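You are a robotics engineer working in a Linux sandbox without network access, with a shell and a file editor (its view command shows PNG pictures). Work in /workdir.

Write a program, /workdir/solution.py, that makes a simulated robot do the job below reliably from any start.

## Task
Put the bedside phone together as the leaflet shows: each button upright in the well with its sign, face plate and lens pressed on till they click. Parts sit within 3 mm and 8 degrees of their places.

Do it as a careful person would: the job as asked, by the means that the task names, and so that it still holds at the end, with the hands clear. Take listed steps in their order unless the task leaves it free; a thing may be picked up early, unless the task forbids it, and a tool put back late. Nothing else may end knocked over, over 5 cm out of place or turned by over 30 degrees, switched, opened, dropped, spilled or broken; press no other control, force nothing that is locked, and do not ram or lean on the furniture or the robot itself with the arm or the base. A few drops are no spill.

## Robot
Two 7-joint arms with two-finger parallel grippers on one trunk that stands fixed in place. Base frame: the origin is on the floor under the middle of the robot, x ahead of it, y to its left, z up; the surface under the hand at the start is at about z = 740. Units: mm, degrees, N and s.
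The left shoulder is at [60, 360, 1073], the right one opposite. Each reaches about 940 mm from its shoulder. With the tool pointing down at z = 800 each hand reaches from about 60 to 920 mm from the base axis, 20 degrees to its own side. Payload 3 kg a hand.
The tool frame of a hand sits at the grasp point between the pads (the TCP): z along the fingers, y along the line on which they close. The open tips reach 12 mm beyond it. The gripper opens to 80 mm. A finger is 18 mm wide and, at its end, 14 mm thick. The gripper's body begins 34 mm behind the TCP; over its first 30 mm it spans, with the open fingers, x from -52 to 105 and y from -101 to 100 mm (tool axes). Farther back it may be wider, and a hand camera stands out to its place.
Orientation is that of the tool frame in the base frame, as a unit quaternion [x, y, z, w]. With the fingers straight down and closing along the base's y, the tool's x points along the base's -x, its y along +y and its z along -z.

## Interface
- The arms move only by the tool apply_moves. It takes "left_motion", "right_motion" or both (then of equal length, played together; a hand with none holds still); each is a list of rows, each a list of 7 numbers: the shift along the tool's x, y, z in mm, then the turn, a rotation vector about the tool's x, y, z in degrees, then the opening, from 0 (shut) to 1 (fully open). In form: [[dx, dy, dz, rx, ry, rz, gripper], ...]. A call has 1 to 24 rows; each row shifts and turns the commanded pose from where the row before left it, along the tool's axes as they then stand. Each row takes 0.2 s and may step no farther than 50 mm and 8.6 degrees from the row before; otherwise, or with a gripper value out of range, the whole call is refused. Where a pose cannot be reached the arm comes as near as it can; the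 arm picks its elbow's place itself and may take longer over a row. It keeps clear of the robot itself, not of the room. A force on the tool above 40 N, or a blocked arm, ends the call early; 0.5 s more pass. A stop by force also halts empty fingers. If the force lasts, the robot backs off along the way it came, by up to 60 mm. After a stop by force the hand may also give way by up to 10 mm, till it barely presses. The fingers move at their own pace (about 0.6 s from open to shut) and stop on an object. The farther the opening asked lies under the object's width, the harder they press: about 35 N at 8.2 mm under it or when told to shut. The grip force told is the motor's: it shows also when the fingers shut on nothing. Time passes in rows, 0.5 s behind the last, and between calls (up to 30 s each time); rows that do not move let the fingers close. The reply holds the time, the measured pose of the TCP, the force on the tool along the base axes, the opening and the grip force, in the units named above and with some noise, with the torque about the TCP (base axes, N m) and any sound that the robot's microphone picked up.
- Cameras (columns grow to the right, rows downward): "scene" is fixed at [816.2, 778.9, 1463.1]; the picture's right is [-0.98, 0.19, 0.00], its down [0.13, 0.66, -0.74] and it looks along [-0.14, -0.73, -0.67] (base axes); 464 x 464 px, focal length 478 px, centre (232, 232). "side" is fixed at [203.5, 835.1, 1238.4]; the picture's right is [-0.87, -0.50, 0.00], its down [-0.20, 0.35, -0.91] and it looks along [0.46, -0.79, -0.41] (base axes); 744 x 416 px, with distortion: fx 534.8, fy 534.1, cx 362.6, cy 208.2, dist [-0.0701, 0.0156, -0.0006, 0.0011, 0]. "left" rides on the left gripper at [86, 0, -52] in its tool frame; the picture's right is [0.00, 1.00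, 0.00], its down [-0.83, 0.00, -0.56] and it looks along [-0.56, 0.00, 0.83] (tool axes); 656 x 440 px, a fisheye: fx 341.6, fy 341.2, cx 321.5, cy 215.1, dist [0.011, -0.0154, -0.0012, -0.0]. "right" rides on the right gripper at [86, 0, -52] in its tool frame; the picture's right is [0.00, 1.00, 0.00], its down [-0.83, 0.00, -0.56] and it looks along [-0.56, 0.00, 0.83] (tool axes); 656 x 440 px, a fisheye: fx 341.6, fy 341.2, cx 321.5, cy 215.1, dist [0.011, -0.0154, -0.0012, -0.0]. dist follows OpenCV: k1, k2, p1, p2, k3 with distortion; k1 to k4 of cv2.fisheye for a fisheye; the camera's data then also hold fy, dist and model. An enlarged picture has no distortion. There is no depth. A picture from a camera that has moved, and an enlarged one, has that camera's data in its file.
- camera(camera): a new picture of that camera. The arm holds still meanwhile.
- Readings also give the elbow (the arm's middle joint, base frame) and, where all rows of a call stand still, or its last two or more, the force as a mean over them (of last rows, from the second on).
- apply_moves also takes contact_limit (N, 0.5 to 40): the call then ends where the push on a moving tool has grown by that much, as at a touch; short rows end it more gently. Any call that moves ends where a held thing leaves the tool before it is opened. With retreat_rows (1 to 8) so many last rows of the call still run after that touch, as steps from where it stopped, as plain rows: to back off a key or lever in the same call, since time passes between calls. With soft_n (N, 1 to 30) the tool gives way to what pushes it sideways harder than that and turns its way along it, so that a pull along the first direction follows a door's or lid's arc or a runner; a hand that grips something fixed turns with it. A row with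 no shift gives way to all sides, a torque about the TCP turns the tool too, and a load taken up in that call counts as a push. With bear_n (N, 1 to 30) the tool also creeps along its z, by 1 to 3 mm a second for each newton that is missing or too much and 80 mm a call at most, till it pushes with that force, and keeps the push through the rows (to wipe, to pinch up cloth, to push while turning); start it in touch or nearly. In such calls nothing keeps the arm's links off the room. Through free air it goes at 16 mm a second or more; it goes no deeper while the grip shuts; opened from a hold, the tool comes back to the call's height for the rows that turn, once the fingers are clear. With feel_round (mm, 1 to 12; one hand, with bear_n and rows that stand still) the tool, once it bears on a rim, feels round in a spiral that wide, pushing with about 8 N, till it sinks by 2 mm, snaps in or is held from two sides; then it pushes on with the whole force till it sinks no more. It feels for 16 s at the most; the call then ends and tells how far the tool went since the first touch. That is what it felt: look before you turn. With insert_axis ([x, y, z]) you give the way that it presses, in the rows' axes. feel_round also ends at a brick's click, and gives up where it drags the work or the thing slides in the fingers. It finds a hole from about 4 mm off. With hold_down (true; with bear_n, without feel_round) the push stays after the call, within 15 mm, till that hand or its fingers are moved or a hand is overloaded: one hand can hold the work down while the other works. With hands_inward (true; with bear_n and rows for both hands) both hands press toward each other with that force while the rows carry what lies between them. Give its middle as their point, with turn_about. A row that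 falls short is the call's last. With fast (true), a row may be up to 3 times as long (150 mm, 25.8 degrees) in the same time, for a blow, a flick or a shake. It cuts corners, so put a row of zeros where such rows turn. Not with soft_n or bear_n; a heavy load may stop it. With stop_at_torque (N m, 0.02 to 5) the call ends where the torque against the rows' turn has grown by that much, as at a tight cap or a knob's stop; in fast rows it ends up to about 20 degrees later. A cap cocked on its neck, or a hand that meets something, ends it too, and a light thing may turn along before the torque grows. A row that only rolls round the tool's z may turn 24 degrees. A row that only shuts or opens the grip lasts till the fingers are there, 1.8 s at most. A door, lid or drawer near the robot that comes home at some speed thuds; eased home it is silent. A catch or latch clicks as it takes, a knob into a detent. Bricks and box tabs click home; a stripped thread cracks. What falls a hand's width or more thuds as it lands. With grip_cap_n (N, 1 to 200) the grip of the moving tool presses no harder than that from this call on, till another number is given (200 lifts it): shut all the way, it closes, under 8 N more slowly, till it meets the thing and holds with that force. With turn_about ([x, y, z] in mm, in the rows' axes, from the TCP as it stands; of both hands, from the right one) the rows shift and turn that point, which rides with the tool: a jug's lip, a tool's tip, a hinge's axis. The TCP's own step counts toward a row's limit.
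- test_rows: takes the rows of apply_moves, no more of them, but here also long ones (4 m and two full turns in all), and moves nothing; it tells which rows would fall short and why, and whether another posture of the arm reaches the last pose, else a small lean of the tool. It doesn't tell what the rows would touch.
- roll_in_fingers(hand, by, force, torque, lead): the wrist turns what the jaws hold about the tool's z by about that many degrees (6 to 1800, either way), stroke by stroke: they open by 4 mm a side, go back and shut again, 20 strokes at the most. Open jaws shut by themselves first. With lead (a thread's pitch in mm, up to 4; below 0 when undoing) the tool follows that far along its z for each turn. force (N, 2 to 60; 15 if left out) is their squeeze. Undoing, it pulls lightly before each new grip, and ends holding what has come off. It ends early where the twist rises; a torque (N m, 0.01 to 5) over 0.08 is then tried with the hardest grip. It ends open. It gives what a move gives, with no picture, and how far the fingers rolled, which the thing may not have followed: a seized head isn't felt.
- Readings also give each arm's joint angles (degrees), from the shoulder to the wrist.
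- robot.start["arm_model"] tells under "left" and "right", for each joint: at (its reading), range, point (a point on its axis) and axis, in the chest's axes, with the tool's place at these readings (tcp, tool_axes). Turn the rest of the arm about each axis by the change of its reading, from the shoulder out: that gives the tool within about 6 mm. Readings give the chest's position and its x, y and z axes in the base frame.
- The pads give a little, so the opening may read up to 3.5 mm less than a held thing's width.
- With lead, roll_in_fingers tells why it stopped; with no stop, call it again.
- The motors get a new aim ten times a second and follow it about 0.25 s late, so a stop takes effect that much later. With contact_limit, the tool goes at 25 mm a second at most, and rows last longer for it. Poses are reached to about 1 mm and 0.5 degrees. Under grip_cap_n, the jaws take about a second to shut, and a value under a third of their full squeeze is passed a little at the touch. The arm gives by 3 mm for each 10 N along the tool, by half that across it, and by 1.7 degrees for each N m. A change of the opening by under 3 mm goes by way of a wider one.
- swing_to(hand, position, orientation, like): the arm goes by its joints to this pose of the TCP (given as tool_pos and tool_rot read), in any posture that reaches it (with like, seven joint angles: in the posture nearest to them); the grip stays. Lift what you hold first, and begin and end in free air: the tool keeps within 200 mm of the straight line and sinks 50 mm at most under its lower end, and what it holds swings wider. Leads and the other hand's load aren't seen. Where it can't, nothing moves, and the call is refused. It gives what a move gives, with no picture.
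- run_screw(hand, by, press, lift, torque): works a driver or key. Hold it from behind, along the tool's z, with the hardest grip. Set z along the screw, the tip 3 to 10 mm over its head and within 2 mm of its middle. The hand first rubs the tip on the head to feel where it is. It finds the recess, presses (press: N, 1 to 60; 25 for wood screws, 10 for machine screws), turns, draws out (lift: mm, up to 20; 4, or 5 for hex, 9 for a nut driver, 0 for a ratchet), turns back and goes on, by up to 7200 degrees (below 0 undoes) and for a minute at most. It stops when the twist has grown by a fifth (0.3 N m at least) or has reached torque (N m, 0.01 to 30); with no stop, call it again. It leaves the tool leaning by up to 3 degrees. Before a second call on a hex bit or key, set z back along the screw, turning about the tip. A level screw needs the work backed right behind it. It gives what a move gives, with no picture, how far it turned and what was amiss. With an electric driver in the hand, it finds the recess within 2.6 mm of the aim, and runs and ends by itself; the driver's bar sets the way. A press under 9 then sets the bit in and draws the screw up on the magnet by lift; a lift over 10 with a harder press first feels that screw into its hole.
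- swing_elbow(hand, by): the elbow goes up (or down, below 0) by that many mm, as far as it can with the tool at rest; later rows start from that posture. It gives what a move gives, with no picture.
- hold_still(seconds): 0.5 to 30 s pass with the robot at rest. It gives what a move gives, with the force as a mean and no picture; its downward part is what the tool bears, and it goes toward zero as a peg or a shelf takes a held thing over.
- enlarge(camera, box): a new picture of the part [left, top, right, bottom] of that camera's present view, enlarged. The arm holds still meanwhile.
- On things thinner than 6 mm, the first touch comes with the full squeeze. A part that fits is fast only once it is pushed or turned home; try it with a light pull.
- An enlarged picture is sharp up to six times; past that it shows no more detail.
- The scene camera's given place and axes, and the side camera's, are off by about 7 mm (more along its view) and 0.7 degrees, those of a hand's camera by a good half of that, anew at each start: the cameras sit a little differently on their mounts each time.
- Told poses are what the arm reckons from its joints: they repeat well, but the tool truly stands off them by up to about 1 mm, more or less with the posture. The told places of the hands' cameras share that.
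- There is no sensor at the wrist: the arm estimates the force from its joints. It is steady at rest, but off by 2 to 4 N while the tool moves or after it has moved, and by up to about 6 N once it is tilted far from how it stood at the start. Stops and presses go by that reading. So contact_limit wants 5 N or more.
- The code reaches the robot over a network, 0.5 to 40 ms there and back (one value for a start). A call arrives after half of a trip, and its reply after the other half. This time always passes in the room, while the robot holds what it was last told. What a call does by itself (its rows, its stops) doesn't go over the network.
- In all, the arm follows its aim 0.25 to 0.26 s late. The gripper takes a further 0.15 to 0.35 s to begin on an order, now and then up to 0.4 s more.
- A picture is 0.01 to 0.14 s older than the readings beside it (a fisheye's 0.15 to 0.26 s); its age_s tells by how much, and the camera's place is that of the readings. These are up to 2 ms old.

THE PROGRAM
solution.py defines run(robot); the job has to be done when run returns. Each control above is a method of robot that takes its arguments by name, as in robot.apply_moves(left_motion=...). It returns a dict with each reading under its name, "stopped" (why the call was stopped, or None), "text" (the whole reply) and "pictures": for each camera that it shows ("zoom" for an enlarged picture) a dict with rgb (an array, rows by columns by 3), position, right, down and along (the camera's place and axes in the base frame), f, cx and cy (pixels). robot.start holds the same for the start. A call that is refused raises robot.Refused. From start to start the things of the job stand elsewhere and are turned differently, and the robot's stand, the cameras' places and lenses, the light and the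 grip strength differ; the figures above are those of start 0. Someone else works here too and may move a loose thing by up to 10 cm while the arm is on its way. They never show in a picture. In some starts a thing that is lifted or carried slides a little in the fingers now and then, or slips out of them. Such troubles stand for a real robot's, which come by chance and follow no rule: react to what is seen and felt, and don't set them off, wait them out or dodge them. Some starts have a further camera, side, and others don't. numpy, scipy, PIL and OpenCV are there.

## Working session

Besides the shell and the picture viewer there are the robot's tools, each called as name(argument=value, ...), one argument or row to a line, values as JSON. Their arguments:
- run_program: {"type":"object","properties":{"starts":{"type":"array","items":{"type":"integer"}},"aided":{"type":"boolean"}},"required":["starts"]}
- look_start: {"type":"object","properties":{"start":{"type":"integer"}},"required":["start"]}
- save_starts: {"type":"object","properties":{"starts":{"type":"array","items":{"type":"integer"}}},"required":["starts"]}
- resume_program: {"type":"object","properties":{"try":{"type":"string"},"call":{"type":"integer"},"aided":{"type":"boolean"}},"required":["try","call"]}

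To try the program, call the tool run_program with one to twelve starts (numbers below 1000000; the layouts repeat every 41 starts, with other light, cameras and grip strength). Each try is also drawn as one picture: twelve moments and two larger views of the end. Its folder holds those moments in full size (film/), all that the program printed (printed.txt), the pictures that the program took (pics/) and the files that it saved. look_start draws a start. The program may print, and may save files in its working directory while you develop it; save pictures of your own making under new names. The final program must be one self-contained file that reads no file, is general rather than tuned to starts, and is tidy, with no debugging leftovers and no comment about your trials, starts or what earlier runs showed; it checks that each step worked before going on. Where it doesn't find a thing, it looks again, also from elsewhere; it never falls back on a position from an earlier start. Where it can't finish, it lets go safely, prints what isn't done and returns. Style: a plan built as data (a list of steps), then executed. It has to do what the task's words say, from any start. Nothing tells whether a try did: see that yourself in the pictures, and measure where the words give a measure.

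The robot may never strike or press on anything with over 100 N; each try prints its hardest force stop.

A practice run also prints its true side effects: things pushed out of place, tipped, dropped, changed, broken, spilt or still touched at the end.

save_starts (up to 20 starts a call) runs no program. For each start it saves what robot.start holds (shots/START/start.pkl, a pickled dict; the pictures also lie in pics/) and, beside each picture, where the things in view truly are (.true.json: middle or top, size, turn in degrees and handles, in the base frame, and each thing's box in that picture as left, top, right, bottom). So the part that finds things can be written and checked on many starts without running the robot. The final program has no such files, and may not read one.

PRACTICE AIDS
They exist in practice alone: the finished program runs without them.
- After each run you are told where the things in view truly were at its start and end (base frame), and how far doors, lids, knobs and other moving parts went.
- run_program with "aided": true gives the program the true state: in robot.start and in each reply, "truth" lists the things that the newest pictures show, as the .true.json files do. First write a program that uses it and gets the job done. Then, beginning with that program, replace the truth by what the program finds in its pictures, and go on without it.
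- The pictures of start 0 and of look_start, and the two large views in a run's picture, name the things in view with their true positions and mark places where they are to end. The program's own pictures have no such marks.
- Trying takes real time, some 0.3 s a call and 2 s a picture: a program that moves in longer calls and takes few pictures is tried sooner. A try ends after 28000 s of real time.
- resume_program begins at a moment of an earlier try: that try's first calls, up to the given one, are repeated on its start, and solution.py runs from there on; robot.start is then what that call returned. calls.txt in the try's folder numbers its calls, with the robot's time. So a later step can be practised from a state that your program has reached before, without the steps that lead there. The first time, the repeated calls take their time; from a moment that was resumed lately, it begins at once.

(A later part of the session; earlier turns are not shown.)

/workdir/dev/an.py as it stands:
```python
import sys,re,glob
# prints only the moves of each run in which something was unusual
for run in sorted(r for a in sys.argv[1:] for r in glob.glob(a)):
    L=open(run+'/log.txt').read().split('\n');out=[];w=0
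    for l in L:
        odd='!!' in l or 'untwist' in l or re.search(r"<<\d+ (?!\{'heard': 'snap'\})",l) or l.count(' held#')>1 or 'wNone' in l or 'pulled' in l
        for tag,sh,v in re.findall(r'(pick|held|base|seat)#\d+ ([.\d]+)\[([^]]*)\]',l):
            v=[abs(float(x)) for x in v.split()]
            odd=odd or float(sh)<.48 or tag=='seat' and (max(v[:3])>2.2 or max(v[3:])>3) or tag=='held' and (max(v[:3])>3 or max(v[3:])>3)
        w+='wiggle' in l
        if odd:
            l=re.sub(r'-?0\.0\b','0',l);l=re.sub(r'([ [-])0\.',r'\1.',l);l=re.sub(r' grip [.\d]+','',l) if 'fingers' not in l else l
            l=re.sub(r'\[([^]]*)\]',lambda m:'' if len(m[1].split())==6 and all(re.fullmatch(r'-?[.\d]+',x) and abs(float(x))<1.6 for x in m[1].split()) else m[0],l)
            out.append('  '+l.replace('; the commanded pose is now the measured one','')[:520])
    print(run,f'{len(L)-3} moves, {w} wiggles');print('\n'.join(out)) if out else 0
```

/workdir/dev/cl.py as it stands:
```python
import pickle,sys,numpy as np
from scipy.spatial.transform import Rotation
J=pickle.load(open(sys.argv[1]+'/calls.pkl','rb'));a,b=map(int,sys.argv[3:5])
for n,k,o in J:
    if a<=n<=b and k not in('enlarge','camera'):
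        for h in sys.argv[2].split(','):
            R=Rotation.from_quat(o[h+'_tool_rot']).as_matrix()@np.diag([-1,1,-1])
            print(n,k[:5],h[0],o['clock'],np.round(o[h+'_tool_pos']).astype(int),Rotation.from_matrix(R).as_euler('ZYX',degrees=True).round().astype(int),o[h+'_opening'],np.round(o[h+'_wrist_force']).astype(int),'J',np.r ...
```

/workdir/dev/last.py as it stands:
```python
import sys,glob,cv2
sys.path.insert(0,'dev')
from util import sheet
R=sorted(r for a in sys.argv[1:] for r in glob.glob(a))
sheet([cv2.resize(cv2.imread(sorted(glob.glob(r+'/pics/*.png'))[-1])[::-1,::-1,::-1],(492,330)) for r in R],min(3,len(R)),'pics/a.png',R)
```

run_program(
  starts=[146,147,148,149,151,152,153,154,155,156,157,184],
)

```text
start 146: the program ran to its end; ended at 696 s after 398 calls; force stops 0; side effects: none; picture: runs/041_start146/film.png
truly, at the start (base frame, mm): one button middle [593.0, -49.0, 751.0], turned -89.0 degrees; two button middle [569.0, -160.0, 751.0], turned 39.0 degrees; three button middle [607.0, -239.0, 751.0], turned -93.0 degrees; four button middle [478.0, -306.0, 751.0], turned -9.0 degrees; five button middle [476.0, -43.0, 751.0], turned -148.0 degrees; six button middle [433.0, 117.0, 751.0], turned -155.0 degrees; seven button middle [441.0, 172.0, 751.0], turned 166.0 degrees; eight button middle [519.0, -314.0, 751.0], turned 79.0 degrees; nine button middle [433.0, 58.0, 751.0], turned 170.0 degrees; star button middle [425.0, -28.0, 751.0], turned -165.0 degrees; zero button middle [796.0, -140.0, 751.0], turned 31.0 degrees; hash button middle [476.0, 75.0, 751.0], turned 63.0 degrees; red service button middle [771.0, -195.0, 751.0], turned 88.0 degrees; green service button middle [540.0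, -110.0, 751.0], turned -83.0 degrees; blue service button middle [449.0, 13.0, 751.0], turned 112.0 degrees; hook plunger middle [482.0, 140.0, 752.0], turned 160.0 degrees
truly, at the end (base frame, mm): one button middle [623.0, 112.0, 771.0], turned -90.0 degrees; two button middle [623.0, 84.0, 771.0], turned -90.0 degrees; three button middle [623.0, 56.0, 771.0], turned -90.0 degrees; four button middle [599.0, 112.0, 771.0], turned -90.0 degrees; five button middle [599.0, 84.0, 771.0], turned -90.0 degrees; six button middle [599.0, 56.0, 771.0], turned -90.0 degrees; seven button middle [575.0, 112.0, 771.0], turned -90.0 degrees; eight button middle [575.0, 84.0, 771.0], turned -90.0 degrees; nine button middle [575.0, 56.0, 771.0], turned -90.0 degrees; star button middle [551.0, 112.0, 771.0], turned -90.0 degrees; zero button middle [551.0, 84.0, 771.0], turned -90.0 degrees; hash button middle [552.0, 56.0, 771.0], turned -90.0 degrees; red service button middle [683.0, 112.0, 771.0], turned 90.0 degrees; green service button middle [683.0, 84.0, 771.0], turned -90.0 degrees; blue service button middle [683.0, 56.0, 771.0], turned -90.0 degrees; hook plunger middle [650.0, 184.0, 770.0], turned 179.0 degrees
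put button green in its well: stopped in row 13 (right hand): the held thing left the tool; the commanded pose is now the measured one

start 147: the program ran to its end; ended at 666 s after 375 calls; force stops 0; side effects: none; picture: runs/041_start147/film.png
truly, at the start (base frame, mm): one button middle [775.0, -130.0, 751.0], turned 26.0 degrees; two button middle [720.0, -214.0, 751.0], turned -16.0 degrees; three button middle [616.0, -198.0, 751.0], turned -22.0 degrees; four button middle [561.0, 166.0, 751.0], turned -123.0 degrees; five button middle [612.0, -252.0, 751.0], turned 34.0 degrees; six button middle [739.0, -309.0, 751.0], turned -174.0 degrees; seven button middle [819.0, -245.0, 751.0], turned -153.0 degrees; eight button middle [605.0, -138.0, 751.0], turned -79.0 degrees; nine button middle [545.0, -163.0, 751.0], turned -34.0 degrees; star button middle [716.0, -90.0, 751.0], turned -154.0 degrees; zero button middle [511.0, -24.0, 751.0], turned 93.0 degrees; hash button middle [579.0, 118.0, 751.0], turned -170.0 degrees; red service button middle [766.0, -61.0, 751.0], turned 83.0 degrees; green service button middle [590.0, -337.0, 751.0], turned -95.0 degrees; blue service button middle [575.0, -16.0, 751.0], turned 51.0 degrees; hook plunger middle [623.0, -69.0, 752.0], turned -118.0 degrees
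truly, at the end (base frame, mm): one button middle [723.0, 63.0, 771.0], turned -90.0 degrees; two button middle [723.0, 35.0, 771.0], turned -91.0 degrees; three button middle [724.0, 6.0, 771.0], turned -90.0 degrees; four button middle [699.0, 63.0, 771.0], turned -90.0 degrees; five button middle [699.0, 35.0, 771.0], turned -89.0 degrees; six button middle [700.0, 6.0, 771.0], turned -90.0 degrees; seven button middle [676.0, 62.0, 771.0], turned -90.0 degrees; eight button middle [676.0, 34.0, 771.0], turned -90.0 degrees; nine button middle [675.0, 6.0, 771.0], turned -91.0 degrees; star button middle [651.0, 62.0, 771.0], turned -89.0 degrees; zero button middle [651.0, 34.0, 771.0], turned -90.0 degrees; hash button middle [651.0, 6.0, 771.0], turned 90.0 degrees; red service button middle [783.0, 63.0, 771.0], turned 91.0 degrees; green service button middle [783.0, 34.0, 771.0], turned 90.0 degrees; blue service button middle [784.0, 6.0, 771.0], turned -90.0 degrees; hook plunger middle [750.0, 134.0, 770.0], turned 180.0 degrees
put button 2 in its well: it isn't where it was

start 148: the program ran to its end; ended at 624 s after 359 calls; force stops 0; side effects: none; picture: runs/041_start148/film.png
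truly, at the start (base frame, mm): one button middle [613.0, -16.0, 751.0], turned 30.0 degrees; two button middle [722.0, 18.0, 751.0], turned -42.0 degrees; three button middle [630.0, -91.0, 751.0], turned 72.0 degrees; four button middle [542.0, 173.0, 751.0], turned -119.0 degrees; five button middle [648.0, -237.0, 751.0], turned -4.0 degrees; six button middle [596.0, -258.0, 751.0], turned -157.0 degrees; seven button middle [768.0, -242.0, 751.0], turned 143.0 degrees; eight button middle [542.0, 106.0, 751.0], turned -51.0 degrees; nine button middle [835.0, -159.0, 751.0], turned -59.0 degrees; star button middle [718.0, -285.0, 751.0], turned 80.0 degrees; zero button middle [643.0, -155.0, 751.0], turned 22.0 degrees; hash button middle [592.0, -215.0, 751.0], turned -67.0 degrees; red service button middle [565.0, -125.0, 751.0], turned 7.0 degrees; green service button middle [524.0, 286.0, 751.0], turned 111.0 degrees; blue service button middle [811.0, 27.0, 751.0], turned 87.0 degrees; hook plunger middle [550.0, 45.0, 752.0], turned -15.0 degrees
truly, at the end (base frame, mm): one button middle [723.0, 162.0, 771.0], turned -90.0 degrees; two button middle [723.0, 134.0, 771.0], turned -90.0 degrees; three button middle [722.0, 106.0, 771.0], turned -90.0 degrees; four button middle [699.0, 163.0, 771.0], turned -90.0 degrees; five button middle [699.0, 134.0, 771.0], turned -90.0 degrees; six button middle [699.0, 106.0, 771.0], turned -90.0 degrees; seven button middle [675.0, 163.0, 771.0], turned -90.0 degrees; eight button middle [675.0, 134.0, 771.0], turned -89.0 degrees; nine button middle [675.0, 106.0, 771.0], turned -90.0 degrees; star button middle [651.0, 162.0, 771.0], turned -90.0 degrees; zero button middle [651.0, 134.0, 771.0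], turned -90.0 degrees; hash button middle [651.0, 106.0, 771.0], turned -90.0 degrees; red service button middle [783.0, 162.0, 771.0], turned -90.0 degrees; green service button middle [783.0, 134.0, 771.0], turned 90.0 degrees; blue service button middle [783.0, 107.0, 771.0], turned 90.0 degrees; hook plunger middle [749.0, 234.0, 770.0], turned -90.0 degrees

start 149: the program ran to its end; ended at 709 s after 379 calls; force stops 0; side effects: none; picture: runs/041_start149/film.png
truly, at the start (base frame, mm): one button middle [697.0, -266.0, 751.0], turned -117.0 degrees; two button middle [516.0, -343.0, 751.0], turned -99.0 degrees; three button middle [789.0, -236.0, 751.0], turned -175.0 degrees; four button middle [540.0, -211.0, 751.0], turned -119.0 degrees; five button middle [620.0, -234.0, 751.0], turned -112.0 degrees; six button middle [747.0, -309.0, 751.0], turned 142.0 degrees; seven button middle [509.0, -52.0, 751.0], turned 145.0 degrees; eight button middle [652.0, -280.0, 751.0], turned 78.0 degrees; nine button middle [445.0, -112.0, 751.0], turned 163.0 degrees; star button middle [615.0, -140.0, 751.0], turned -138.0 degrees; zero button middle [661.0, -151.0, 751.0], turned 162.0 degrees; hash button middle [452.0, -240.0, 751.0], turned 28.0 degrees; red service button middle [513.0, 39.0, 751.0], turned -120.0 degrees; green service button middle [569.0, 194.0, 751.0], turned 97.0 degrees; blue service button middle [637.0, -426.0, 751.0], turned 157.0 degrees; hook plunger middle [519.0, 153.0, 752.0], turned 52.0 degrees
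truly, at the end (base frame, mm): one button middle [673.0, 12.0, 771.0], turned -90.0 degrees; two button middle [673.0, -16.0, 771.0], turned -90.0 degrees; three button middle [673.0, -44.0, 771.0], turned -90.0 degrees; four button middle [649.0, 12.0, 771.0], turned -90.0 degrees; five button middle [649.0, -16.0, 771.0], turned -90.0 degrees; six button middle [649.0, -44.0, 771.0], turned -90.0 degrees; seven button middle [625.0, 12.0, 771.0], turned -90.0 degrees; eight button middle [625.0, -16.0, 771.0], turned -90.0 degrees; nine button middle [625.0, -44.0, 771.0], turned -90.0 degrees; star button middle [601.0, 12.0, 771.0], turned -90.0 degrees; zero button middle [601.0, -16.0, 771.0], turned -90.0 degrees; hash button middle [601.0, -44.0, 771.0], turned 90.0 degrees; red service button middle [733.0, 12.0, 771.0], turned 90.0 degrees; green service button middle [733.0, -16.0, 771.0], turned 90.0 degrees; blue service button middle [733.0, -44.0, 771.0], turned 90.0 degrees; hook plunger middle [700.0, 84.0, 770.0], turned 90.0 degrees

start 151: the program ran to its end; ended at 633 s after 364 calls; force stops 0; side effects: none; picture: runs/041_start151/film.png
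truly, at the start (base frame, mm): one button middle [431.0, -95.0, 751.0], turned 80.0 degrees; two button middle [778.0, -189.0, 751.0], turned -60.0 degrees; three button middle [798.0, -106.0, 751.0], turned 172.0 degrees; four button middle [456.0, -235.0, 751.0], turned -47.0 degrees; five button middle [616.0, -279.0, 751.0], turned 9.0 degrees; six button middle [515.0, -207.0, 751.0], turned -65.0 degrees; seven button middle [531.0, 3.0, 751.0], turned 113.0 degrees; eight button middle [541.0, -156.0, 751.0], turned 142.0 degrees; nine button middle [577.0, -341.0, 751.0], turned -76.0 degrees; star button middle [603.0, -176.0, 751.0], turned 82.0 degrees; zero button middle [504.0, -354.0, 751.0], turned -38.0 degrees; hash button middle [547.0, -54.0, 751.0], turned 4.0 degrees; red service button middle [793.0, -266.0, 751.0], turned -129.0 degrees; green service button middle [686.0, -223.0, 751.0], turned -26.0 degrees; blue service button middle [754.0, -136.0, 751.0], turned 10.0 degrees; hook plunger middle [476.0, -13.0, 752.0], turned 13.0 degrees
truly, at the end (base frame, mm): one button middle [675.0, 12.0, 771.0], turned -90.0 degrees; two button middle [675.0, -15.0, 771.0], turned -90.0 degrees; three button middle [674.0, -43.0, 771.0], turned -91.0 degrees; four button middle [651.0, 13.0, 771.0], turned -90.0 degrees; five button middle [651.0, -15.0, 771.0], turned -91.0 degrees; six button middle [650.0, -43.0, 771.0], turned -91.0 degrees; seven button middle [627.0, 12.0, 771.0], turned -91.0 degrees; eight button middle [627.0, -15.0, 771.0], turned -90.0 degrees; nine button middle [627.0, -43.0, 771.0], turned -90.0 degrees; star button middle [603.0, 13.0, 771.0], turned -91.0 degrees; zero button middle [603.0, -15.0, 771.0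], turned -91.0 degrees; hash button middle [602.0, -43.0, 771.0], turned -91.0 degrees; red service button middle [735.0, 12.0, 771.0], turned -91.0 degrees; green service button middle [735.0, -16.0, 771.0], turned -91.0 degrees; blue service button middle [734.0, -44.0, 771.0], turned -91.0 degrees; hook plunger middle [703.0, 84.0, 770.0], turned -1.0 degrees

start 152: the program ran to its end; ended at 646 s after 376 calls; force stops 0; side effects: none; picture: runs/041_start152/film.png
truly, at the start (base frame, mm): one button middle [595.0, -137.0, 751.0], turned 58.0 degrees; two button middle [846.0, -422.0, 751.0], turned -36.0 degrees; three button middle [811.0, -338.0, 751.0], turned -16.0 degrees; four button middle [720.0, -363.0, 751.0], turned -42.0 degrees; five button middle [525.0, -8.0, 751.0], turned -134.0 degrees; six button middle [591.0, 10.0, 751.0], turned -56.0 degrees; seven button middle [800.0, -122.0, 751.0], turned -130.0 degrees; eight button middle [728.0, -245.0, 751.0], turned -79.0 degrees; nine button middle [580.0, -182.0, 751.0], turned -117.0 degrees; star button middle [846.0, -274.0, 751.0], turned -29.0 degrees; zero button middle [590.0, -323.0, 751.0], turned 172.0 degrees; hash button middle [532.0, -303.0, 751.0], turned -40.0 degrees; red service button middle [644.0, -171.0, 751.0], turned -61.0 degrees; green service button middle [816.0, -205.0, 751.0], turned 48.0 degrees; blue service button middle [648.0, -278.0, 751.0], turned -24.0 degrees; hook plunger middle [533.0, -109.0, 752.0], turned -121.0 degrees
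truly, at the end (base frame, mm): one button middle [723.0, 12.0, 771.0], turned -91.0 degrees; two button middle [723.0, -16.0, 771.0], turned -90.0 degrees; three button middle [723.0, -44.0, 771.0], turned -91.0 degrees; four button middle [699.0, 12.0, 771.0], turned -91.0 degrees; five button middle [699.0, -16.0, 771.0], turned -89.0 degrees; six button middle [699.0, -44.0, 771.0], turned -90.0 degrees; seven button middle [675.0, 12.0, 771.0], turned -90.0 degrees; eight button middle [675.0, -16.0, 771.0], turned -90.0 degrees; nine button middle [675.0, -44.0, 771.0], turned -90.0 degrees; star button middle [651.0, 12.0, 771.0], turned -90.0 degrees; zero button middle [651.0, -16.0, 771.0], turned -90.0 degrees; hash button middle [651.0, -44.0, 771.0], turned -90.0 degrees; red service button middle [783.0, 12.0, 771.0], turned 90.0 degrees; green service button middle [783.0, -16.0, 771.0], turned 90.0 degrees; blue service button middle [783.0, -44.0, 771.0], turned 90.0 degrees; hook plunger middle [750.0, 84.0, 770.0], turned 180.0 degrees

start 153: the program ran to its end; ended at 768 s after 429 calls; force stops 0; side effects: none; picture: runs/041_start153/film.png
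truly, at the start (base frame, mm): one button middle [578.0, -148.0, 751.0], turned 150.0 degrees; two button middle [552.0, -25.0, 751.0], turned 62.0 degrees; three button middle [766.0, -238.0, 751.0], turned -94.0 degrees; four button middle [581.0, 77.0, 751.0], turned -152.0 degrees; five button middle [685.0, -113.0, 751.0], turned 101.0 degrees; six button middle [707.0, -363.0, 751.0], turned -109.0 degrees; seven button middle [625.0, -224.0, 751.0], turned 38.0 degrees; eight button middle [840.0, -73.0, 751.0], turned 19.0 degrees; nine button middle [696.0, -278.0, 751.0], turned 50.0 degrees; star button middle [755.0, -289.0, 751.0], turned 155.0 degrees; zero button middle [627.0, -79.0, 751.0], turned 35.0 degrees; hash button middle [722.0, -189.0, 751.0], turned 75.0 degrees; red service button middle [775.0, -176.0, 751.0], turned 50.0 degrees; green service button middle [743.0, -118.0, 751.0], turned -3.0 degrees; blue service button middle [629.0, 45.0, 751.0], turned 98.0 degrees; hook plunger middle [540.0, 337.0, 752.0], turned 168.0 degrees
truly, at the end (base frame, mm): one button middle [773.0, 62.0, 771.0], turned -90.0 degrees; two button middle [773.0, 34.0, 771.0], turned -90.0 degrees; three button middle [773.0, 6.0, 771.0], turned -90.0 degrees; four button middle [749.0, 62.0, 771.0], turned -90.0 degrees; five button middle [749.0, 34.0, 771.0], turned -89.0 degrees; six button middle [749.0, 7.0, 771.0], turned -90.0 degrees; seven button middle [725.0, 62.0, 771.0], turned -90.0 degrees; eight button middle [725.0, 34.0, 771.0], turned -90.0 degrees; nine button middle [725.0, 6.0, 771.0], turned -90.0 degrees; star button middle [701.0, 62.0, 771.0], turned -89.0 degrees; zero button middle [701.0, 34.0, 771.0], turned -90.0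 degrees; hash button middle [701.0, 6.0, 771.0], turned -90.0 degrees; red service button middle [833.0, 62.0, 771.0], turned -90.0 degrees; green service button middle [833.0, 35.0, 771.0], turned 90.0 degrees; blue service button middle [833.0, 6.0, 771.0], turned -90.0 degrees; hook plunger middle [800.0, 134.0, 770.0], turned 1.0 degrees
put button red in its well: it isn't where it was

start 154: the program ran to its end; ended at 632 s after 360 calls; force stops 0; side effects: none; picture: runs/041_start154/film.png
truly, at the start (base frame, mm): one button middle [723.0, 33.0, 751.0], turned 140.0 degrees; two button middle [752.0, -106.0, 751.0], turned -133.0 degrees; three button middle [448.0, -92.0, 751.0], turned -110.0 degrees; four button middle [485.0, 12.0, 751.0], turned -38.0 degrees; five button middle [649.0, -124.0, 751.0], turned -180.0 degrees; six button middle [549.0, -183.0, 751.0], turned -145.0 degrees; seven button middle [687.0, -204.0, 751.0], turned 35.0 degrees; eight button middle [539.0, -119.0, 751.0], turned -126.0 degrees; nine button middle [679.0, -4.0, 751.0], turned 122.0 degrees; star button middle [591.0, 0.0, 751.0], turned -18.0 degrees; zero button middle [481.0, -39.0, 751.0], turned -97.0 degrees; hash button middle [737.0, -210.0, 751.0], turned -59.0 degrees; red service button middle [457.0, -140.0, 751.0], turned -127.0 degrees; green service button middle [599.0, -126.0, 751.0], turned 163.0 degrees; blue service button middle [501.0, -174.0, 751.0], turned -148.0 degrees; hook plunger middle [535.0, -31.0, 752.0], turned 179.0 degrees
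truly, at the end (base frame, mm): one button middle [673.0, 162.0, 771.0], turned -90.0 degrees; two button middle [673.0, 135.0, 771.0], turned -90.0 degrees; three button middle [673.0, 107.0, 771.0], turned -90.0 degrees; four button middle [649.0, 163.0, 771.0], turned -90.0 degrees; five button middle [649.0, 135.0, 771.0], turned -90.0 degrees; six button middle [649.0, 106.0, 771.0], turned -90.0 degrees; seven button middle [625.0, 162.0, 771.0], turned -90.0 degrees; eight button middle [625.0, 134.0, 771.0], turned -90.0 degrees; nine button middle [625.0, 107.0, 771.0], turned -90.0 degrees; star button middle [601.0, 162.0, 771.0], turned -90.0 degrees; zero button middle [601.0, 134.0, 771.0], turned -90.0 degrees; hash button middle [601.0, 106.0, 771.0], turned -90.0 degrees; red service button middle [733.0, 162.0, 771.0], turned 90.0 degrees; green service button middle [733.0, 134.0, 771.0], turned -90.0 degrees; blue service button middle [733.0, 106.0, 771.0], turned 90.0 degrees; hook plunger middle [700.0, 235.0, 770.0], turned 180.0 degrees

start 155: the program ran to its end; ended at 619 s after 360 calls; force stops 0; side effects: none; picture: runs/041_start155/film.png
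truly, at the start (base frame, mm): one button middle [702.0, -334.0, 751.0], turned 75.0 degrees; two button middle [500.0, -396.0, 751.0], turned -145.0 degrees; three button middle [498.0, -109.0, 751.0], turned 118.0 degrees; four button middle [725.0, -201.0, 751.0], turned 151.0 degrees; five button middle [570.0, -207.0, 751.0], turned -40.0 degrees; six button middle [754.0, -272.0, 751.0], turned 7.0 degrees; seven button middle [497.0, 146.0, 751.0], turned -114.0 degrees; eight button middle [495.0, -65.0, 751.0], turned -128.0 degrees; nine button middle [635.0, -118.0, 751.0], turned -138.0 degrees; star button middle [506.0, -264.0, 751.0], turned 117.0 degrees; zero button middle [713.0, -128.0, 751.0], turned -43.0 degrees; hash button middle [709.0, -269.0, 751.0], turned 17.0 degrees; red service button middle [452.0, -243.0, 751.0], turned 157.0 degrees; green service button middle [476.0, 1.0, 751.0], turned -105.0 degrees; blue service button middle [768.0, -143.0, 751.0], turned 160.0 degrees; hook plunger middle [588.0, -128.0, 752.0], turned 75.0 degrees
truly, at the end (base frame, mm): one button middle [673.0, 12.0, 771.0], turned -90.0 degrees; two button middle [673.0, -15.0, 771.0], turned -90.0 degrees; three button middle [673.0, -43.0, 771.0], turned -90.0 degrees; four button middle [649.0, 12.0, 771.0], turned -89.0 degrees; five button middle [649.0, -16.0, 771.0], turned -91.0 degrees; six button middle [649.0, -44.0, 771.0], turned -90.0 degrees; seven button middle [625.0, 12.0, 771.0], turned -90.0 degrees; eight button middle [625.0, -16.0, 771.0], turned -90.0 degrees; nine button middle [625.0, -44.0, 771.0], turned -90.0 degrees; star button middle [601.0, 13.0, 771.0], turned 90.0 degrees; zero button middle [602.0, -15.0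, 771.0], turned -90.0 degrees; hash button middle [601.0, -44.0, 771.0], turned -90.0 degrees; red service button middle [733.0, 13.0, 771.0], turned 90.0 degrees; green service button middle [733.0, -16.0, 771.0], turned 90.0 degrees; blue service button middle [733.0, -44.0, 771.0], turned -90.0 degrees; hook plunger middle [700.0, 85.0, 770.0], turned 0.0 degrees

start 156: the program ran to its end; ended at 609 s after 355 calls; force stops 0; side effects: none; picture: runs/041_start156/film.png
truly, at the start (base frame, mm): one button middle [788.0, -447.0, 751.0], turned 155.0 degrees; two button middle [616.0, -342.0, 751.0], turned 112.0 degrees; three button middle [668.0, -200.0, 751.0], turned 143.0 degrees; four button middle [470.0, -95.0, 751.0], turned 177.0 degrees; five button middle [446.0, -350.0, 751.0], turned 144.0 degrees; six button middle [582.0, -177.0, 751.0], turned 25.0 degrees; seven button middle [695.0, -318.0, 751.0], turned 149.0 degrees; eight button middle [536.0, -233.0, 751.0], turned -169.0 degrees; nine button middle [797.0, -276.0, 751.0], turned -117.0 degrees; star button middle [455.0, -141.0, 751.0], turned -145.0 degrees; zero button middle [521.0, -31.0, 751.0], turned 44.0 degrees; hash button middle [731.0, -202.0, 751.0], turned 117.0 degrees; red service button middle [527.0, -483.0, 751.0], turned -100.0 degrees; green service button middle [737.0, -254.0, 751.0], turned 47.0 degrees; blue service button middle [504.0, -193.0, 751.0], turned 148.0 degrees; hook plunger middle [623.0, -193.0, 752.0], turned 169.0 degrees
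truly, at the end (base frame, mm): one button middle [673.0, -38.0, 771.0], turned -89.0 degrees; two button middle [673.0, -66.0, 771.0], turned -90.0 degrees; three button middle [673.0, -94.0, 771.0], turned -90.0 degrees; four button middle [649.0, -38.0, 771.0], turned -90.0 degrees; five button middle [649.0, -66.0, 771.0], turned -90.0 degrees; six button middle [649.0, -94.0, 771.0], turned -90.0 degrees; seven button middle [625.0, -38.0, 771.0], turned -90.0 degrees; eight button middle [625.0, -67.0, 771.0], turned -90.0 degrees; nine button middle [625.0, -94.0, 771.0], turned -90.0 degrees; star button middle [601.0, -38.0, 771.0], turned -90.0 degrees; zero button middle [601.0, -66.0, 771.0], turned -90.0 degrees; hash button middle [601.0, -94.0, 771.0], turned 90.0 degrees; red service button middle [733.0, -38.0, 771.0], turned 90.0 degrees; green service button middle [733.0, -66.0, 771.0], turned 90.0 degrees; blue service button middle [733.0, -94.0, 771.0], turned 90.0 degrees; hook plunger middle [701.0, 34.0, 770.0], turned 90.0 degrees

start 157: the program ran to its end; ended at 856 s after 470 calls; force stops 0; side effects: none; picture: runs/041_start157/film.png
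truly, at the start (base frame, mm): one button middle [702.0, -311.0, 751.0], turned 154.0 degrees; two button middle [651.0, -80.0, 751.0], turned -37.0 degrees; three button middle [558.0, 60.0, 751.0], turned 104.0 degrees; four button middle [736.0, -113.0, 751.0], turned 25.0 degrees; five button middle [750.0, -290.0, 751.0], turned -157.0 degrees; six button middle [636.0, 341.0, 751.0], turned 85.0 degrees; seven button middle [528.0, -89.0, 751.0], turned -175.0 degrees; eight button middle [675.0, -12.0, 751.0], turned 168.0 degrees; nine button middle [615.0, 88.0, 751.0], turned 168.0 degrees; star button middle [646.0, -297.0, 751.0], turned 147.0 degrees; zero button middle [742.0, -36.0, 751.0], turned 56.0 degrees; hash button middle [575.0, -34.0, 751.0], turned -61.0 degrees; red service button middle [641.0, -140.0, 751.0], turned 42.0 degrees; green service button middle [787.0, -214.0, 751.0], turned 66.0 degrees; blue service button middle [849.0, -199.0, 751.0], turned 37.0 degrees; hook plunger middle [823.0, -55.0, 752.0], turned 175.0 degrees
truly, at the end (base frame, mm): one button middle [773.0, 112.0, 771.0], turned -90.0 degrees; two button middle [773.0, 84.0, 771.0], turned -90.0 degrees; three button middle [773.0, 56.0, 771.0], turned -90.0 degrees; four button middle [749.0, 112.0, 771.0], turned -90.0 degrees; five button middle [749.0, 84.0, 771.0], turned -89.0 degrees; six button middle [749.0, 56.0, 771.0], turned -90.0 degrees; seven button middle [725.0, 112.0, 771.0], turned -90.0 degrees; eight button middle [725.0, 84.0, 771.0], turned -90.0 degrees; nine button middle [725.0, 56.0, 771.0], turned -90.0 degrees; star button middle [701.0, 112.0, 771.0], turned -91.0 degrees; zero button middle [701.0, 84.0, 771.0], turned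 -90.0 degrees; hash button middle [701.0, 56.0, 771.0], turned -90.0 degrees; red service button middle [833.0, 112.0, 771.0], turned -90.0 degrees; green service button middle [833.0, 84.0, 771.0], turned 90.0 degrees; blue service button middle [833.0, 56.0, 771.0], turned 90.0 degrees; hook plunger middle [800.0, 184.0, 770.0], turned 180.0 degrees
put button red in its well: the fingers didn't get it

start 184: the program ran to its end; ended at 984 s after 565 calls; force stops 0; side effects: none; picture: runs/041_start184/film.png
truly, at the start (base frame, mm): one button middle [290.0, -156.0, 751.0], turned 135.0 degrees; two button middle [390.0, -186.0, 751.0], turned 148.0 degrees; three button middle [387.0, -279.0, 751.0], turned -152.0 degrees; four button middle [312.0, 78.0, 751.0], turned -111.0 degrees; five button middle [650.0, -260.0, 751.0], turned 12.0 degrees; six button middle [464.0, -314.0, 751.0], turned -104.0 degrees; seven button middle [503.0, -119.0, 751.0], turned 123.0 degrees; eight button middle [477.0, -194.0, 751.0], turned 75.0 degrees; nine button middle [262.0, 62.0, 751.0], turned -17.0 degrees; star button middle [248.0, -114.0, 751.0], turned 176.0 degrees; zero button middle [517.0, -261.0, 751.0], turned -138.0 degrees; hash button middle [288.0, -243.0, 751.0], turned 29.0 degrees; red service button middle [430.0, -135.0, 751.0], turned -89.0 degrees; green service button middle [341.0, -309.0, 751.0], turned 148.0 degrees; blue service button middle [561.0, -345.0, 751.0], turned -125.0 degrees; hook plunger middle [302.0, 149.0, 752.0], turned -114.0 degrees
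truly, at the end (base frame, mm): one button middle [473.0, 13.0, 771.0], turned -90.0 degrees; two button middle [473.0, -16.0, 771.0], turned -90.0 degrees; three button middle [473.0, -44.0, 771.0], turned -90.0 degrees; four button middle [449.0, 12.0, 771.0], turned -90.0 degrees; five button middle [449.0, -16.0, 771.0], turned -90.0 degrees; six button middle [450.0, -44.0, 771.0], turned -90.0 degrees; seven button middle [425.0, 12.0, 771.0], turned -90.0 degrees; eight button middle [425.0, -16.0, 771.0], turned -90.0 degrees; nine button middle [425.0, -43.0, 771.0], turned -90.0 degrees; star button middle [402.0, 12.0, 771.0], turned -90.0 degrees; zero button middle [401.0, -16.0, 771.0], turned -90.0 degrees; hash button middle [401.0, -44.0, 771.0], turned 90.0 degrees; red service button middle [533.0, 12.0, 771.0], turned -90.0 degrees; green service button middle [533.0, -15.0, 771.0], turned -90.0 degrees; blue service button middle [533.0, -44.0, 771.0], turned -90.0 degrees; hook plunger middle [501.0, 84.0, 770.0], turned -90.0 degrees
lay the handset in its cradle: the left hand didn't get where it was sent
```

```bash
cd /workdir && python dev/an.py 'runs/041_*' | grep -v '^  lens.*snap' | cut -c1-520 | head -60; python dev/last.py 'runs/041*'; grep '^handset' runs/041_start184/log.txt | cut -c1-1300
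```

```text
runs/041_start146 22 moves, 0 wiggles
  green @96 r [90 0] w15 pick#8 .86[-1.7 1.3 0 0 0 0] <<102 stopped in row 13 (right hand): the held thing left the tool>> !! stopped in row 13 (right hand): the held thing left the tool rebase .74 n:green.72
runs/041_start147 21 moves, 3 wiggles
  2 @127 r [90 0] w15 pick#20 .22[-2.2 8.3 0 0 0 3.4] !! it isn't where it was rebase .70 n:2.70
runs/041_start148 20 moves, 0 wiggles
  0 @233 r [0 0] w19 pick#56 .89[-.2 3.0 .9 0 0 .1] held#57 .84 base#58 .60 down 6.00 [-.1 -.1 5.9] seat#59 .81[.8 -1.9 .1 0 -.2 .3] seat#60 .69[-1.0 -2.1 .3 .2 0 .2] seat#61 .70 seat#62 .71[-1.0 -2.0 .4 -.1 -.1 0] seat#63 .77[.5 -1.7 -.3 .1 -.4 .3] seat#64 .86[-2.5 .1 -.2 0 -.4 .2] seat#65 .83[.1 -2.0 .2 .2 -.1 .1] seat#66 .80[0 -2.6 0 .1 -.2 .1] seat#67 .89[-1.7 -1.2 .2 -.1 -.1 0] seat#68 .84[-.1 -2.0 .1 .1 -.2 .3] seat#69 .81[.2 -2.4 .1 .2 -.1 -.2] seat#70 .86 seat#71 .85[.1 -2.0 .3 0 -.1 .7] seat#72 .93[1.3 -2.
runs/041_start149 21 moves, 1 wiggles
  face plate @286 l [5 0] wNone STAGE[43 180] pick#75 .76[-.9 2.9 -1.3 0 0 .2] pulled [-40.2 -3.6 0] fallen#76 .82[7 177 7] lean 0 fallen#77 .68[7 177 8] lean 0
runs/041_start151 20 moves, 2 wiggles
  handset @339 l [0 0] w38 pick#93 .78 held#94 .81 base#95 .54 down 0 [-1.1 0 5.3] wiggle [-.9 -.9 5.1] wiggle [1.2 .3 -1.3] seat#96 .69[1.7 -.4 .4 -.3 .2 .2] seat#97 .63[2.3 .6 -.7 0 .2 -1.0] seat#98 .86[1.8 -.5 .7 -.1 -.2 -.5] seat#99 .58
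runs/041_start152 20 moves, 4 wiggles
runs/041_start153 24 moves, 1 wiggles
  red @68 r [135 0] w19 STAGE[-165 -90] pick#0 .19[-3.5 -9.0 0 0 0 -4.4] !! it isn't where it was rebase .72 n:red.63
runs/041_start154 20 moves, 0 wiggles
runs/041_start155 20 moves, 1 wiggles
runs/041_start156 20 moves, 0 wiggles
runs/041_start157 26 moves, 2 wiggles
  red @62 l [-0 -10] w19 pick#0 .82 grip .00 !! the fingers didn't get it rebase .84 n:red.75
  lens @351 l [180 30] w37.8 pick#86 .81 held#87 .57[1.9 -.1 -.9 .1 -19.9 0] base#88 .52 <<360 {'left hand out of reach, approached as far as the arm can': 'row 3 (row 3: the arm is stretched; short by 2.0 mm and 5.0 degrees)'}>> down 0 [-8.5 2.3 5.8] <<362 {'left hand out of reach, approached as far as the arm can': 'row 1 (row 1: the arm is stretched; short by 4.0 mm and 1.0 degrees)'}>> <<363 {'left hand out of reach, approached as far as the arm can': 'row 2 (row 2: the arm is stretched; short by 3.0 mm and 0 d
  lens @379 l [-90 45] wNone STAGE[-180 -120] pick#92 .88 down 0 [.1 -.5 .1] n:lens.85
runs/041_start184 22 moves, 1 wiggles
  handset @499 l [-170 -23] wNone STAGE[-90 -195] pick#93 .48[3.8 .4 0 0 0 0] <<503 {'left hand out of reach, approached as far as the arm can': "row 3 (row 3: the arm would meet the robot's body; short by 4.0 mm and 0 degrees)"}>> <<505 {'left hand out of reach, approached as far as the arm can': "row 1 (row 1: the arm would meet the robot's body; short by 3.0 mm and 0 degrees)"}>> !! the left hand didn't get where it was sent <<506 {'left hand out of reach, approached as far as the arm can': "row 1 (row 1: the ar
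  handset @518 l [-139 9] wNone STAGE[-90 -195] pick#96 .57 down 0 [.7 -.1 .4] reset False fallen#97 .47[-91 -197 17] lean 2 fallen#98 .52[-91 -196 18] lean 1
handset @499 l [-170 -23] wNone STAGE[-90 -195] pick#93 0.48[3.8 0.4 0.0 0.0 0.0 -0.0] <<503 {'left hand out of reach, approached as far as the arm can': "row 3 (row 3: the arm would meet the robot's body; short by 4.0 mm and 0.0 degrees)"}>> <<505 {'left hand out of reach, approached as far as the arm can': "row 1 (row 1: the arm would meet the robot's body; short by 3.0 mm and 0.0 degrees)"}>> !! the left hand didn't get where it was sent <<506 {'left hand out of reach, approached as far as the arm can': "row 1 (row 1: the arm would meet the robot's body; short by 19.0 mm and 0.0 degrees)"}>> reset False rebase 0.54 fallen#94 0.61[-228 302 17] lean 1 fallen#95 0.48[-228 301 21] lean 1
handset @518 l [-139 9] wNone STAGE[-90 -195] pick#96 0.57[0.7 -0.5 -1.5 0.1 -1.1 0.0] grip 38.80 down 0 [0.7 -0.1 0.4] reset False fallen#97 0.47[-91 -197 17] lean 2 fallen#98 0.52[-91 -196 18] lean 1
handset @541 r [180 10] w38 reset False pick#99 0.70[-1.0 -1.2 1.8 -0.2 0.7 0.3] grip 37.80 held#100 0.65[-0.6 -0.9 -0.5 0.2 0.0 0.1] base#101 0.49[0.7 -0.6 -0.2 -0.0 -0.0 -0.0] down 0 [-0.2 0.5 0.4] seat#102 0.60[0.2 0.4 -0.1 0.3 -0.2 -0.2] seat#103 0.64[-0.7 -0.1 0.7 -0.0 -0.4 0.2] seat#104 0.88[-0.9 -0.3 0.4 0.0 -0.2 -0.1] seat#105 0.55[-0.1 0.6 0.1 0.2 0.1 -0.1]
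```

View /workdir/pics/a.png

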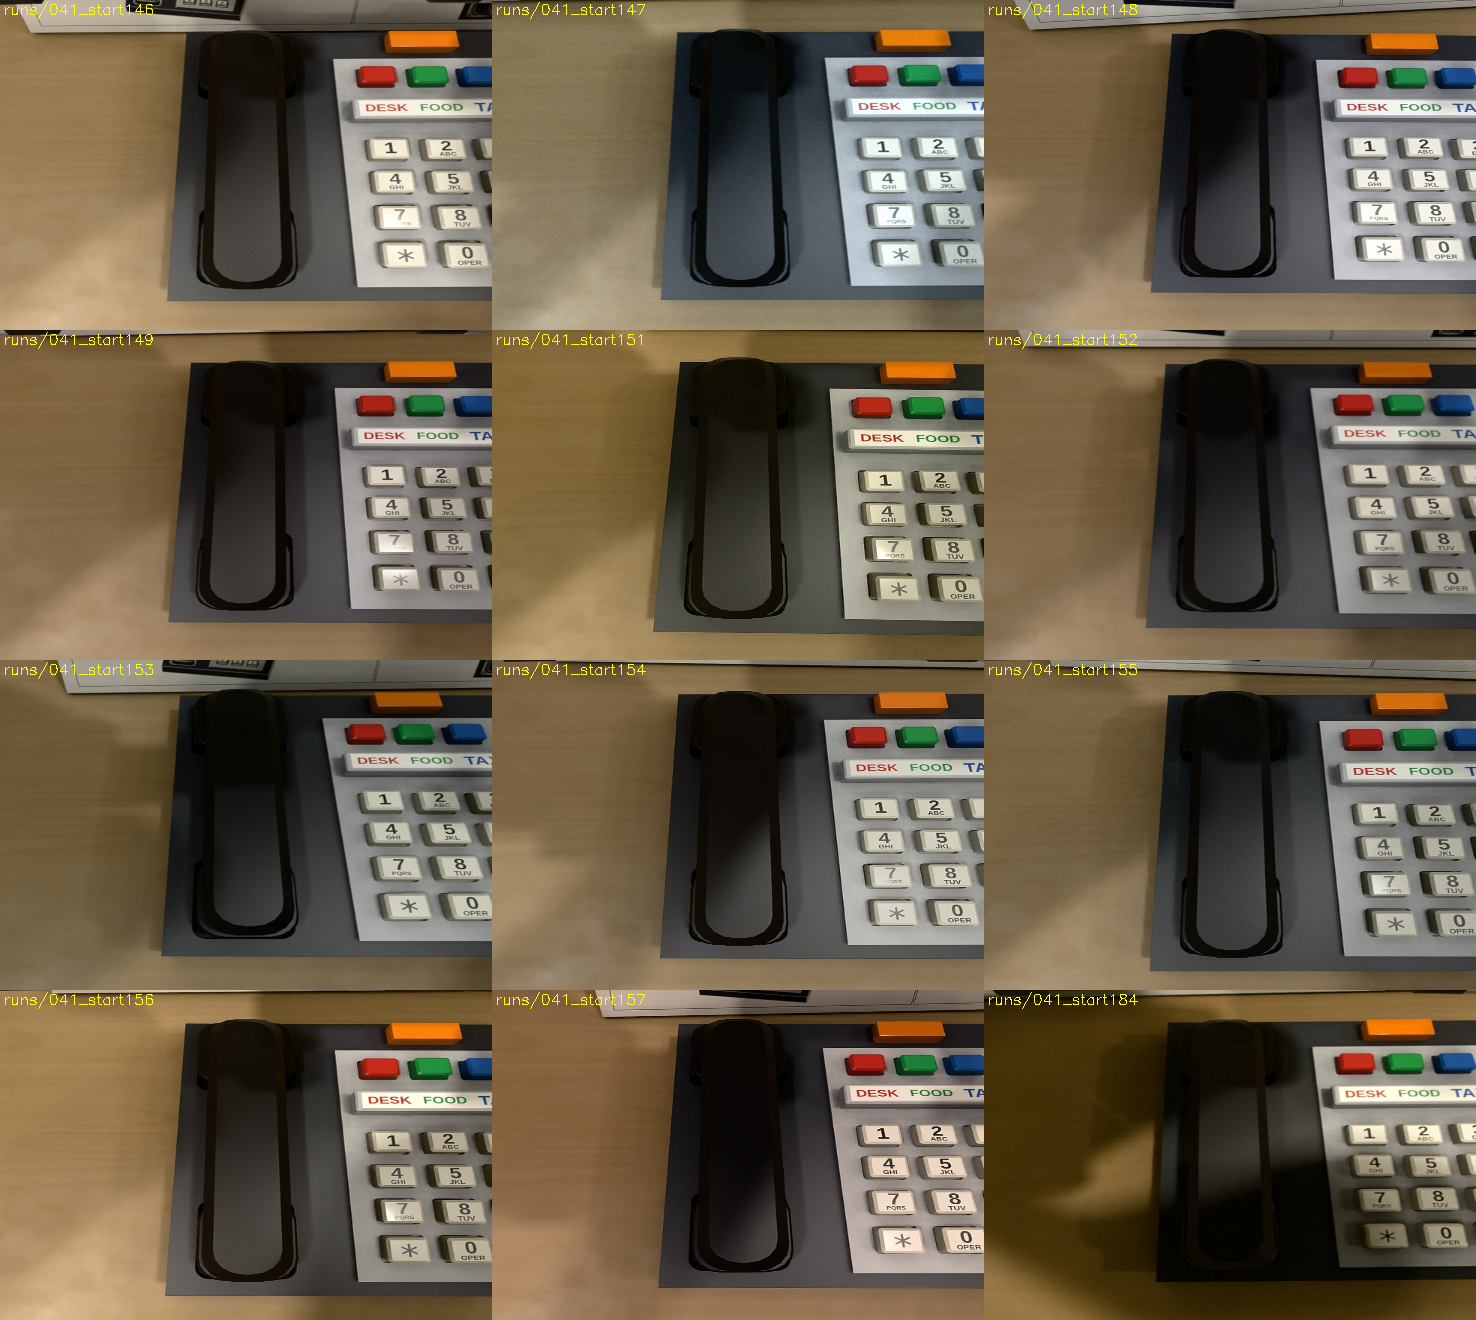

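```bash
cd /workdir && grep '^lens' runs/041_start157/log.txt | sed "s/hand out of reach, approached as far as the arm can//g" | cut -c1-1500; echo; head -1 runs/041_start184/log.txt | cut -c1-1800; python dev/cl.py runs/041_start184 left 500 507; python dev/cl.py runs/041_start184 left 519 524
```

```text
lens @351 l [180 30] w37.8 pick#86 0.81[-1.4 -0.8 0.0 0.0 0.0 -0.2] grip 37.20 held#87 0.57[1.9 -0.1 -0.9 0.1 -19.9 0.0] base#88 0.52[-1.5 0.5 0.2 -0.0 -0.0 -0.0] <<360 {'left ': 'row 3 (row 3: the arm is stretched; short by 2.0 mm and 5.0 degrees)'}>> down 0 [-8.5 2.3 5.8] <<362 {'left ': 'row 1 (row 1: the arm is stretched; short by 4.0 mm and 1.0 degrees)'}>> <<363 {'left ': 'row 2 (row 2: the arm is stretched; short by 3.0 mm and 0.0 degrees)'}>> wiggle [-9.5 2.9 4.8] <<364 {'left ': 'row 1 (row 1: the arm is stretched; short by 4.0 mm and 1.0 degrees)'}>> <<365 {'left ': 'row 4 (row 4: the arm is stretched; short by 3.0 mm and 0.0 degrees)'}>> wiggle [-11.6 3.2 4.4] seat#89 0.33[-1.7 1.5 0.1 0.0 -0.2 -0.0] seat#90 0.44[-2.0 -1.6 -0.3 -0.0 -0.0 -0.0] fallen#91 0.70[78 -32 39] lean 25
lens @379 l [-90 45] wNone STAGE[-180 -120] pick#92 0.88[-0.6 -0.3 -0.3 -0.1 0.0 0.3] grip 37.20 down 0 [0.1 -0.5 0.1] n:lens.85
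lens @394 l [180 30] w37.8 pick#93 0.77[-1.0 -1.0 0.0 0.0 0.0 0.4] grip 37.20 held#94 0.85[-1.3 -0.1 -0.5 0.1 -0.3 0.0] base#95 0.47[-1.4 0.5 -0.1 -0.0 0.0 -0.0] down 0 [-0.0 -0.1 1.1] <<404 {'heard': 'snap'}>> seat#96 0.86[-1.4 0.4 0.1 -0.1 -0.5 -0.1]

 cal 4 0.40 [474.5 21.3 739.0] cal 4 0.47 [474.7 20.3 741.1] leaflet 0.59 [155.1 71.5 2.1] large 0.76 0.45 0.64 0.40 n:plunger.66 n:1.73 n:2.67 n:*.68 n:7.64 n:9.65 n:4.63 n:red.69 large 0.26 0.62 0.60 0.48 n:sounder.54 n:green.58 n:#.67 n:6.62 n:3.63 n:blue.65 n:8.64 n:0.68 n:5.64 n:lens.50 n:sounder.69 n:green.79 n:lens.51 n:lens.51 n:None.51 n:sounder.63 pull 0
500 apply l 781.0 [267 342 819] [-86 -23 -24] 62.0 [-1 -1 -1] J [ 64 -26 -89 173 -18  40 -92] E [  74  520 1357]
502 apply l 782.6 [256 327 797] [-87 -23 -24] 62.0 [-3 -1  0] J [  78  -25 -101  174  -18   33  -91] E [ 109  521 1353]
503 apply l 783.7 [254 325 792] [-87 -23 -24] 62.0 [-1 -1  0] J [  81  -26 -105  174  -20   32  -90] E [ 115  526 1349]
504 apply l 784.8 [254 325 792] [-87 -23 -24] 62.0 [-1 -1  0] J [  81  -26 -105  174  -20   32  -90] E [ 115  526 1349]
505 apply l 785.5 [254 325 792] [-87 -23 -24] 62.0 [-1 -1  0] J [  81  -26 -105  174  -20   32  -90] E [ 115  526 1349]
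506 apply l 786.8 [254 325 792] [-87 -23 -24] 80.0 [-1 -1  0] J [  81  -26 -105  174  -20   32  -90] E [ 115  526 1349]
507 apply l 791.3 [ 540  400 1018] [0 0 0] 80.0 [-2 -2  0] J [ 34 -10 -39 135  -8  52   1] E [  98  396 1395]
519 apply l 854.4 [266 307 822] [-100    9  -22] 62.0 [-2 -1  0] J [-25 -11  48 174   6  38 -84] E [  78  301 1394]
521 apply l 856.0 [255 312 797] [-100    9  -22] 62.0 [-2 -2  0] J [-60 -16  92 174  28  34 -97] E [  86  239 1375]
522 apply l 858.3 [245 318 771] [-100    9  -22] 62.0 [-1 -2  0] J [ -84  -17  118  174   35   27 -102] E [ 119  222 1363]
523 apply l 859.8 [245 318 771] [-100    9  -22] 38.8 [-1  0  7] J [ -84  -17  119  174   35   27 -102] E [ 119  221 1363]
524 apply l 865.2 [ 366 -106  843] [-133    9  -23] 38.8 [-2 -1 -2] J [-76 -50 126 102  35  75 -97] E [  59   79 1240]
```

```bash
cd /workdir && grep '^face plate\|^lens' runs/041_start184/log.txt | cut -c1-800; ls runs/041_start184/pics | wc -l; ls runs/041_start184/pics | head -70 | tr '\n' ' '; grep -oh 'n:lens[.0-9]*' runs/037_*/log.txt runs/04*_*/log.txt | sort | uniq -c | awk '{printf "%s x%s, ",$2,$1}'; echo;  grep -oh 'n:sounder[.0-9]*' runs/037_*/log.txt runs/04*_*/log.txt | sort | uniq -c | awk '{printf "%s x%s, ",$2,$1}'; echo; grep -oh 'n:plunger[.0-9]*' runs/037_*/log.txt runs/04*_*/log.txt | sort | uniq -c | awk '{printf "%s x%s, ",$2,$1}'
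```

```text
face plate @394 r [90 0] w16 pick#75 0.70[0.7 -1.1 0.0 0.0 0.0 -0.1] grip 15.50 held#76 0.52[-0.5 -0.3 0.8 0.6 -0.2 -0.1] base#77 0.71[0.3 -0.1 -0.4 0.1 -0.0 0.1] down 6 [-0.4 -0.5 6.0] seat#78 0.61[-0.3 -0.7 1.6 0.4 -0.2 0.1] <<409 {'heard': 'snap'}>> press [0.1 -0.2 -0.6] n:lens.52 n:sounder.56 n:sounder.75 n:lens.85
lens @458 r [0 30] w37.8 pick#79 0.84[0.4 -1.1 0.0 0.0 0.0 0.1] grip 37.20 held#80 0.83[0.6 0.0 0.3 -0.0 -1.3 0.1] base#81 0.55[-0.3 -0.2 0.4 0.0 -0.0 0.1] <<467 {'heard': 'snap'}>> down 0 [-0.2 -0.2 0.4] seat#82 0.83[-0.5 -0.5 0.8 -0.0 0.2 -0.1]
508
000_left.json 000_left.png 000_right.json 000_right.png 000_scene.json 000_scene.png 000_side.json 000_side.png 003_left.json 003_left.png 004_zoom.json 004_zoom.png 005_zoom.json 005_zoom.png 007_zoom.json 007_zoom.png 008_zoom.json 008_zoom.png 012_right.json 012_right.png 013_zoom.json 013_zoom.png 017_zoom.json 017_zoom.png 020_zoom.json 020_zoom.png 022_zoom.json 022_zoom.png 025_zoom.json 025_zoom.png 027_zoom.json 027_zoom.png 031_zoom.json 031_zoom.png 034_zoom.json 034_zoom.png 036_zoom.json 036_zoom.png 039_zoom.json 039_zoom.png 041_zoom.json 041_zoom.png 044_zoom.json 044_zoom.png 046_zoom.json 046_zoom.png 047_zoom.json 047_zoom.png 048_zoom.json 048_zoom.png 050_zoom.json 050_zoom.png 051_zoom.json 051_zoom.png 052_zoom.json 052_zoom.png 053_zoom.json 053_zoom.png 054_zoom.json 054_zoom.png 055_zoom.json 055_zoom.png 056_zoom.json 056_zoom.png 057_zoom.json 057_zoom.png 058_zoom.json 058_zoom.png 059_zoom.json 059_zoom.png n:lens.50 x1, n:lens.51 x3, n:lens.52 x1, n:lens.58 x1, n:lens.62 x1, n:lens.63 x1, n:lens.64 x2, n:lens.65 x2, n:lens.66 x1, n:lens.68 x1, n:lens.69 x2, n:lens.70 x1, n:lens.71 x4, n:lens.72 x2, n:lens.75 x6, n:lens.76 x3, n:lens.77 x2, n:lens.78 x3, n:lens.79 x1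, n:lens.80 x1, n:lens.82 x1, n:lens.85 x3, n:lens.87 x1, n:lens.88 x1, 
n:sounder.54 x1, n:sounder.56 x1, n:sounder.57 x1, n:sounder.59 x2, n:sounder.60 x2, n:sounder.61 x3, n:sounder.62 x1, n:sounder.63 x3, n:sounder.64 x1, n:sounder.65 x2, n:sounder.66 x2, n:sounder.67 x1, n:sounder.68 x4, n:sounder.69 x3, n:sounder.70 x3, n:sounder.71 x2, n:sounder.72 x1, n:sounder.73 x1, n:sounder.74 x3, n:sounder.75 x2, n:sounder.78 x2, n:sounder.83 x1, n:sounder.84 x2, 
n:plunger.62 x1, n:plunger.63 x2, n:plunger.64 x2, n:plunger.65 x1, n:plunger.66 x2, n:plunger.69 x1, n:plunger.70 x4, n:plunger.71 x3, n:plunger.73 x3, n:plunger.74 x4, n:plunger.75 x1, n:plunger.77 x2, n:plunger.78 x2, n:plunger.79 x1, n:plunger.80 x3, n:plunger.82 x1, n:plunger.83 x1, n:plunger.84 x2, 
```

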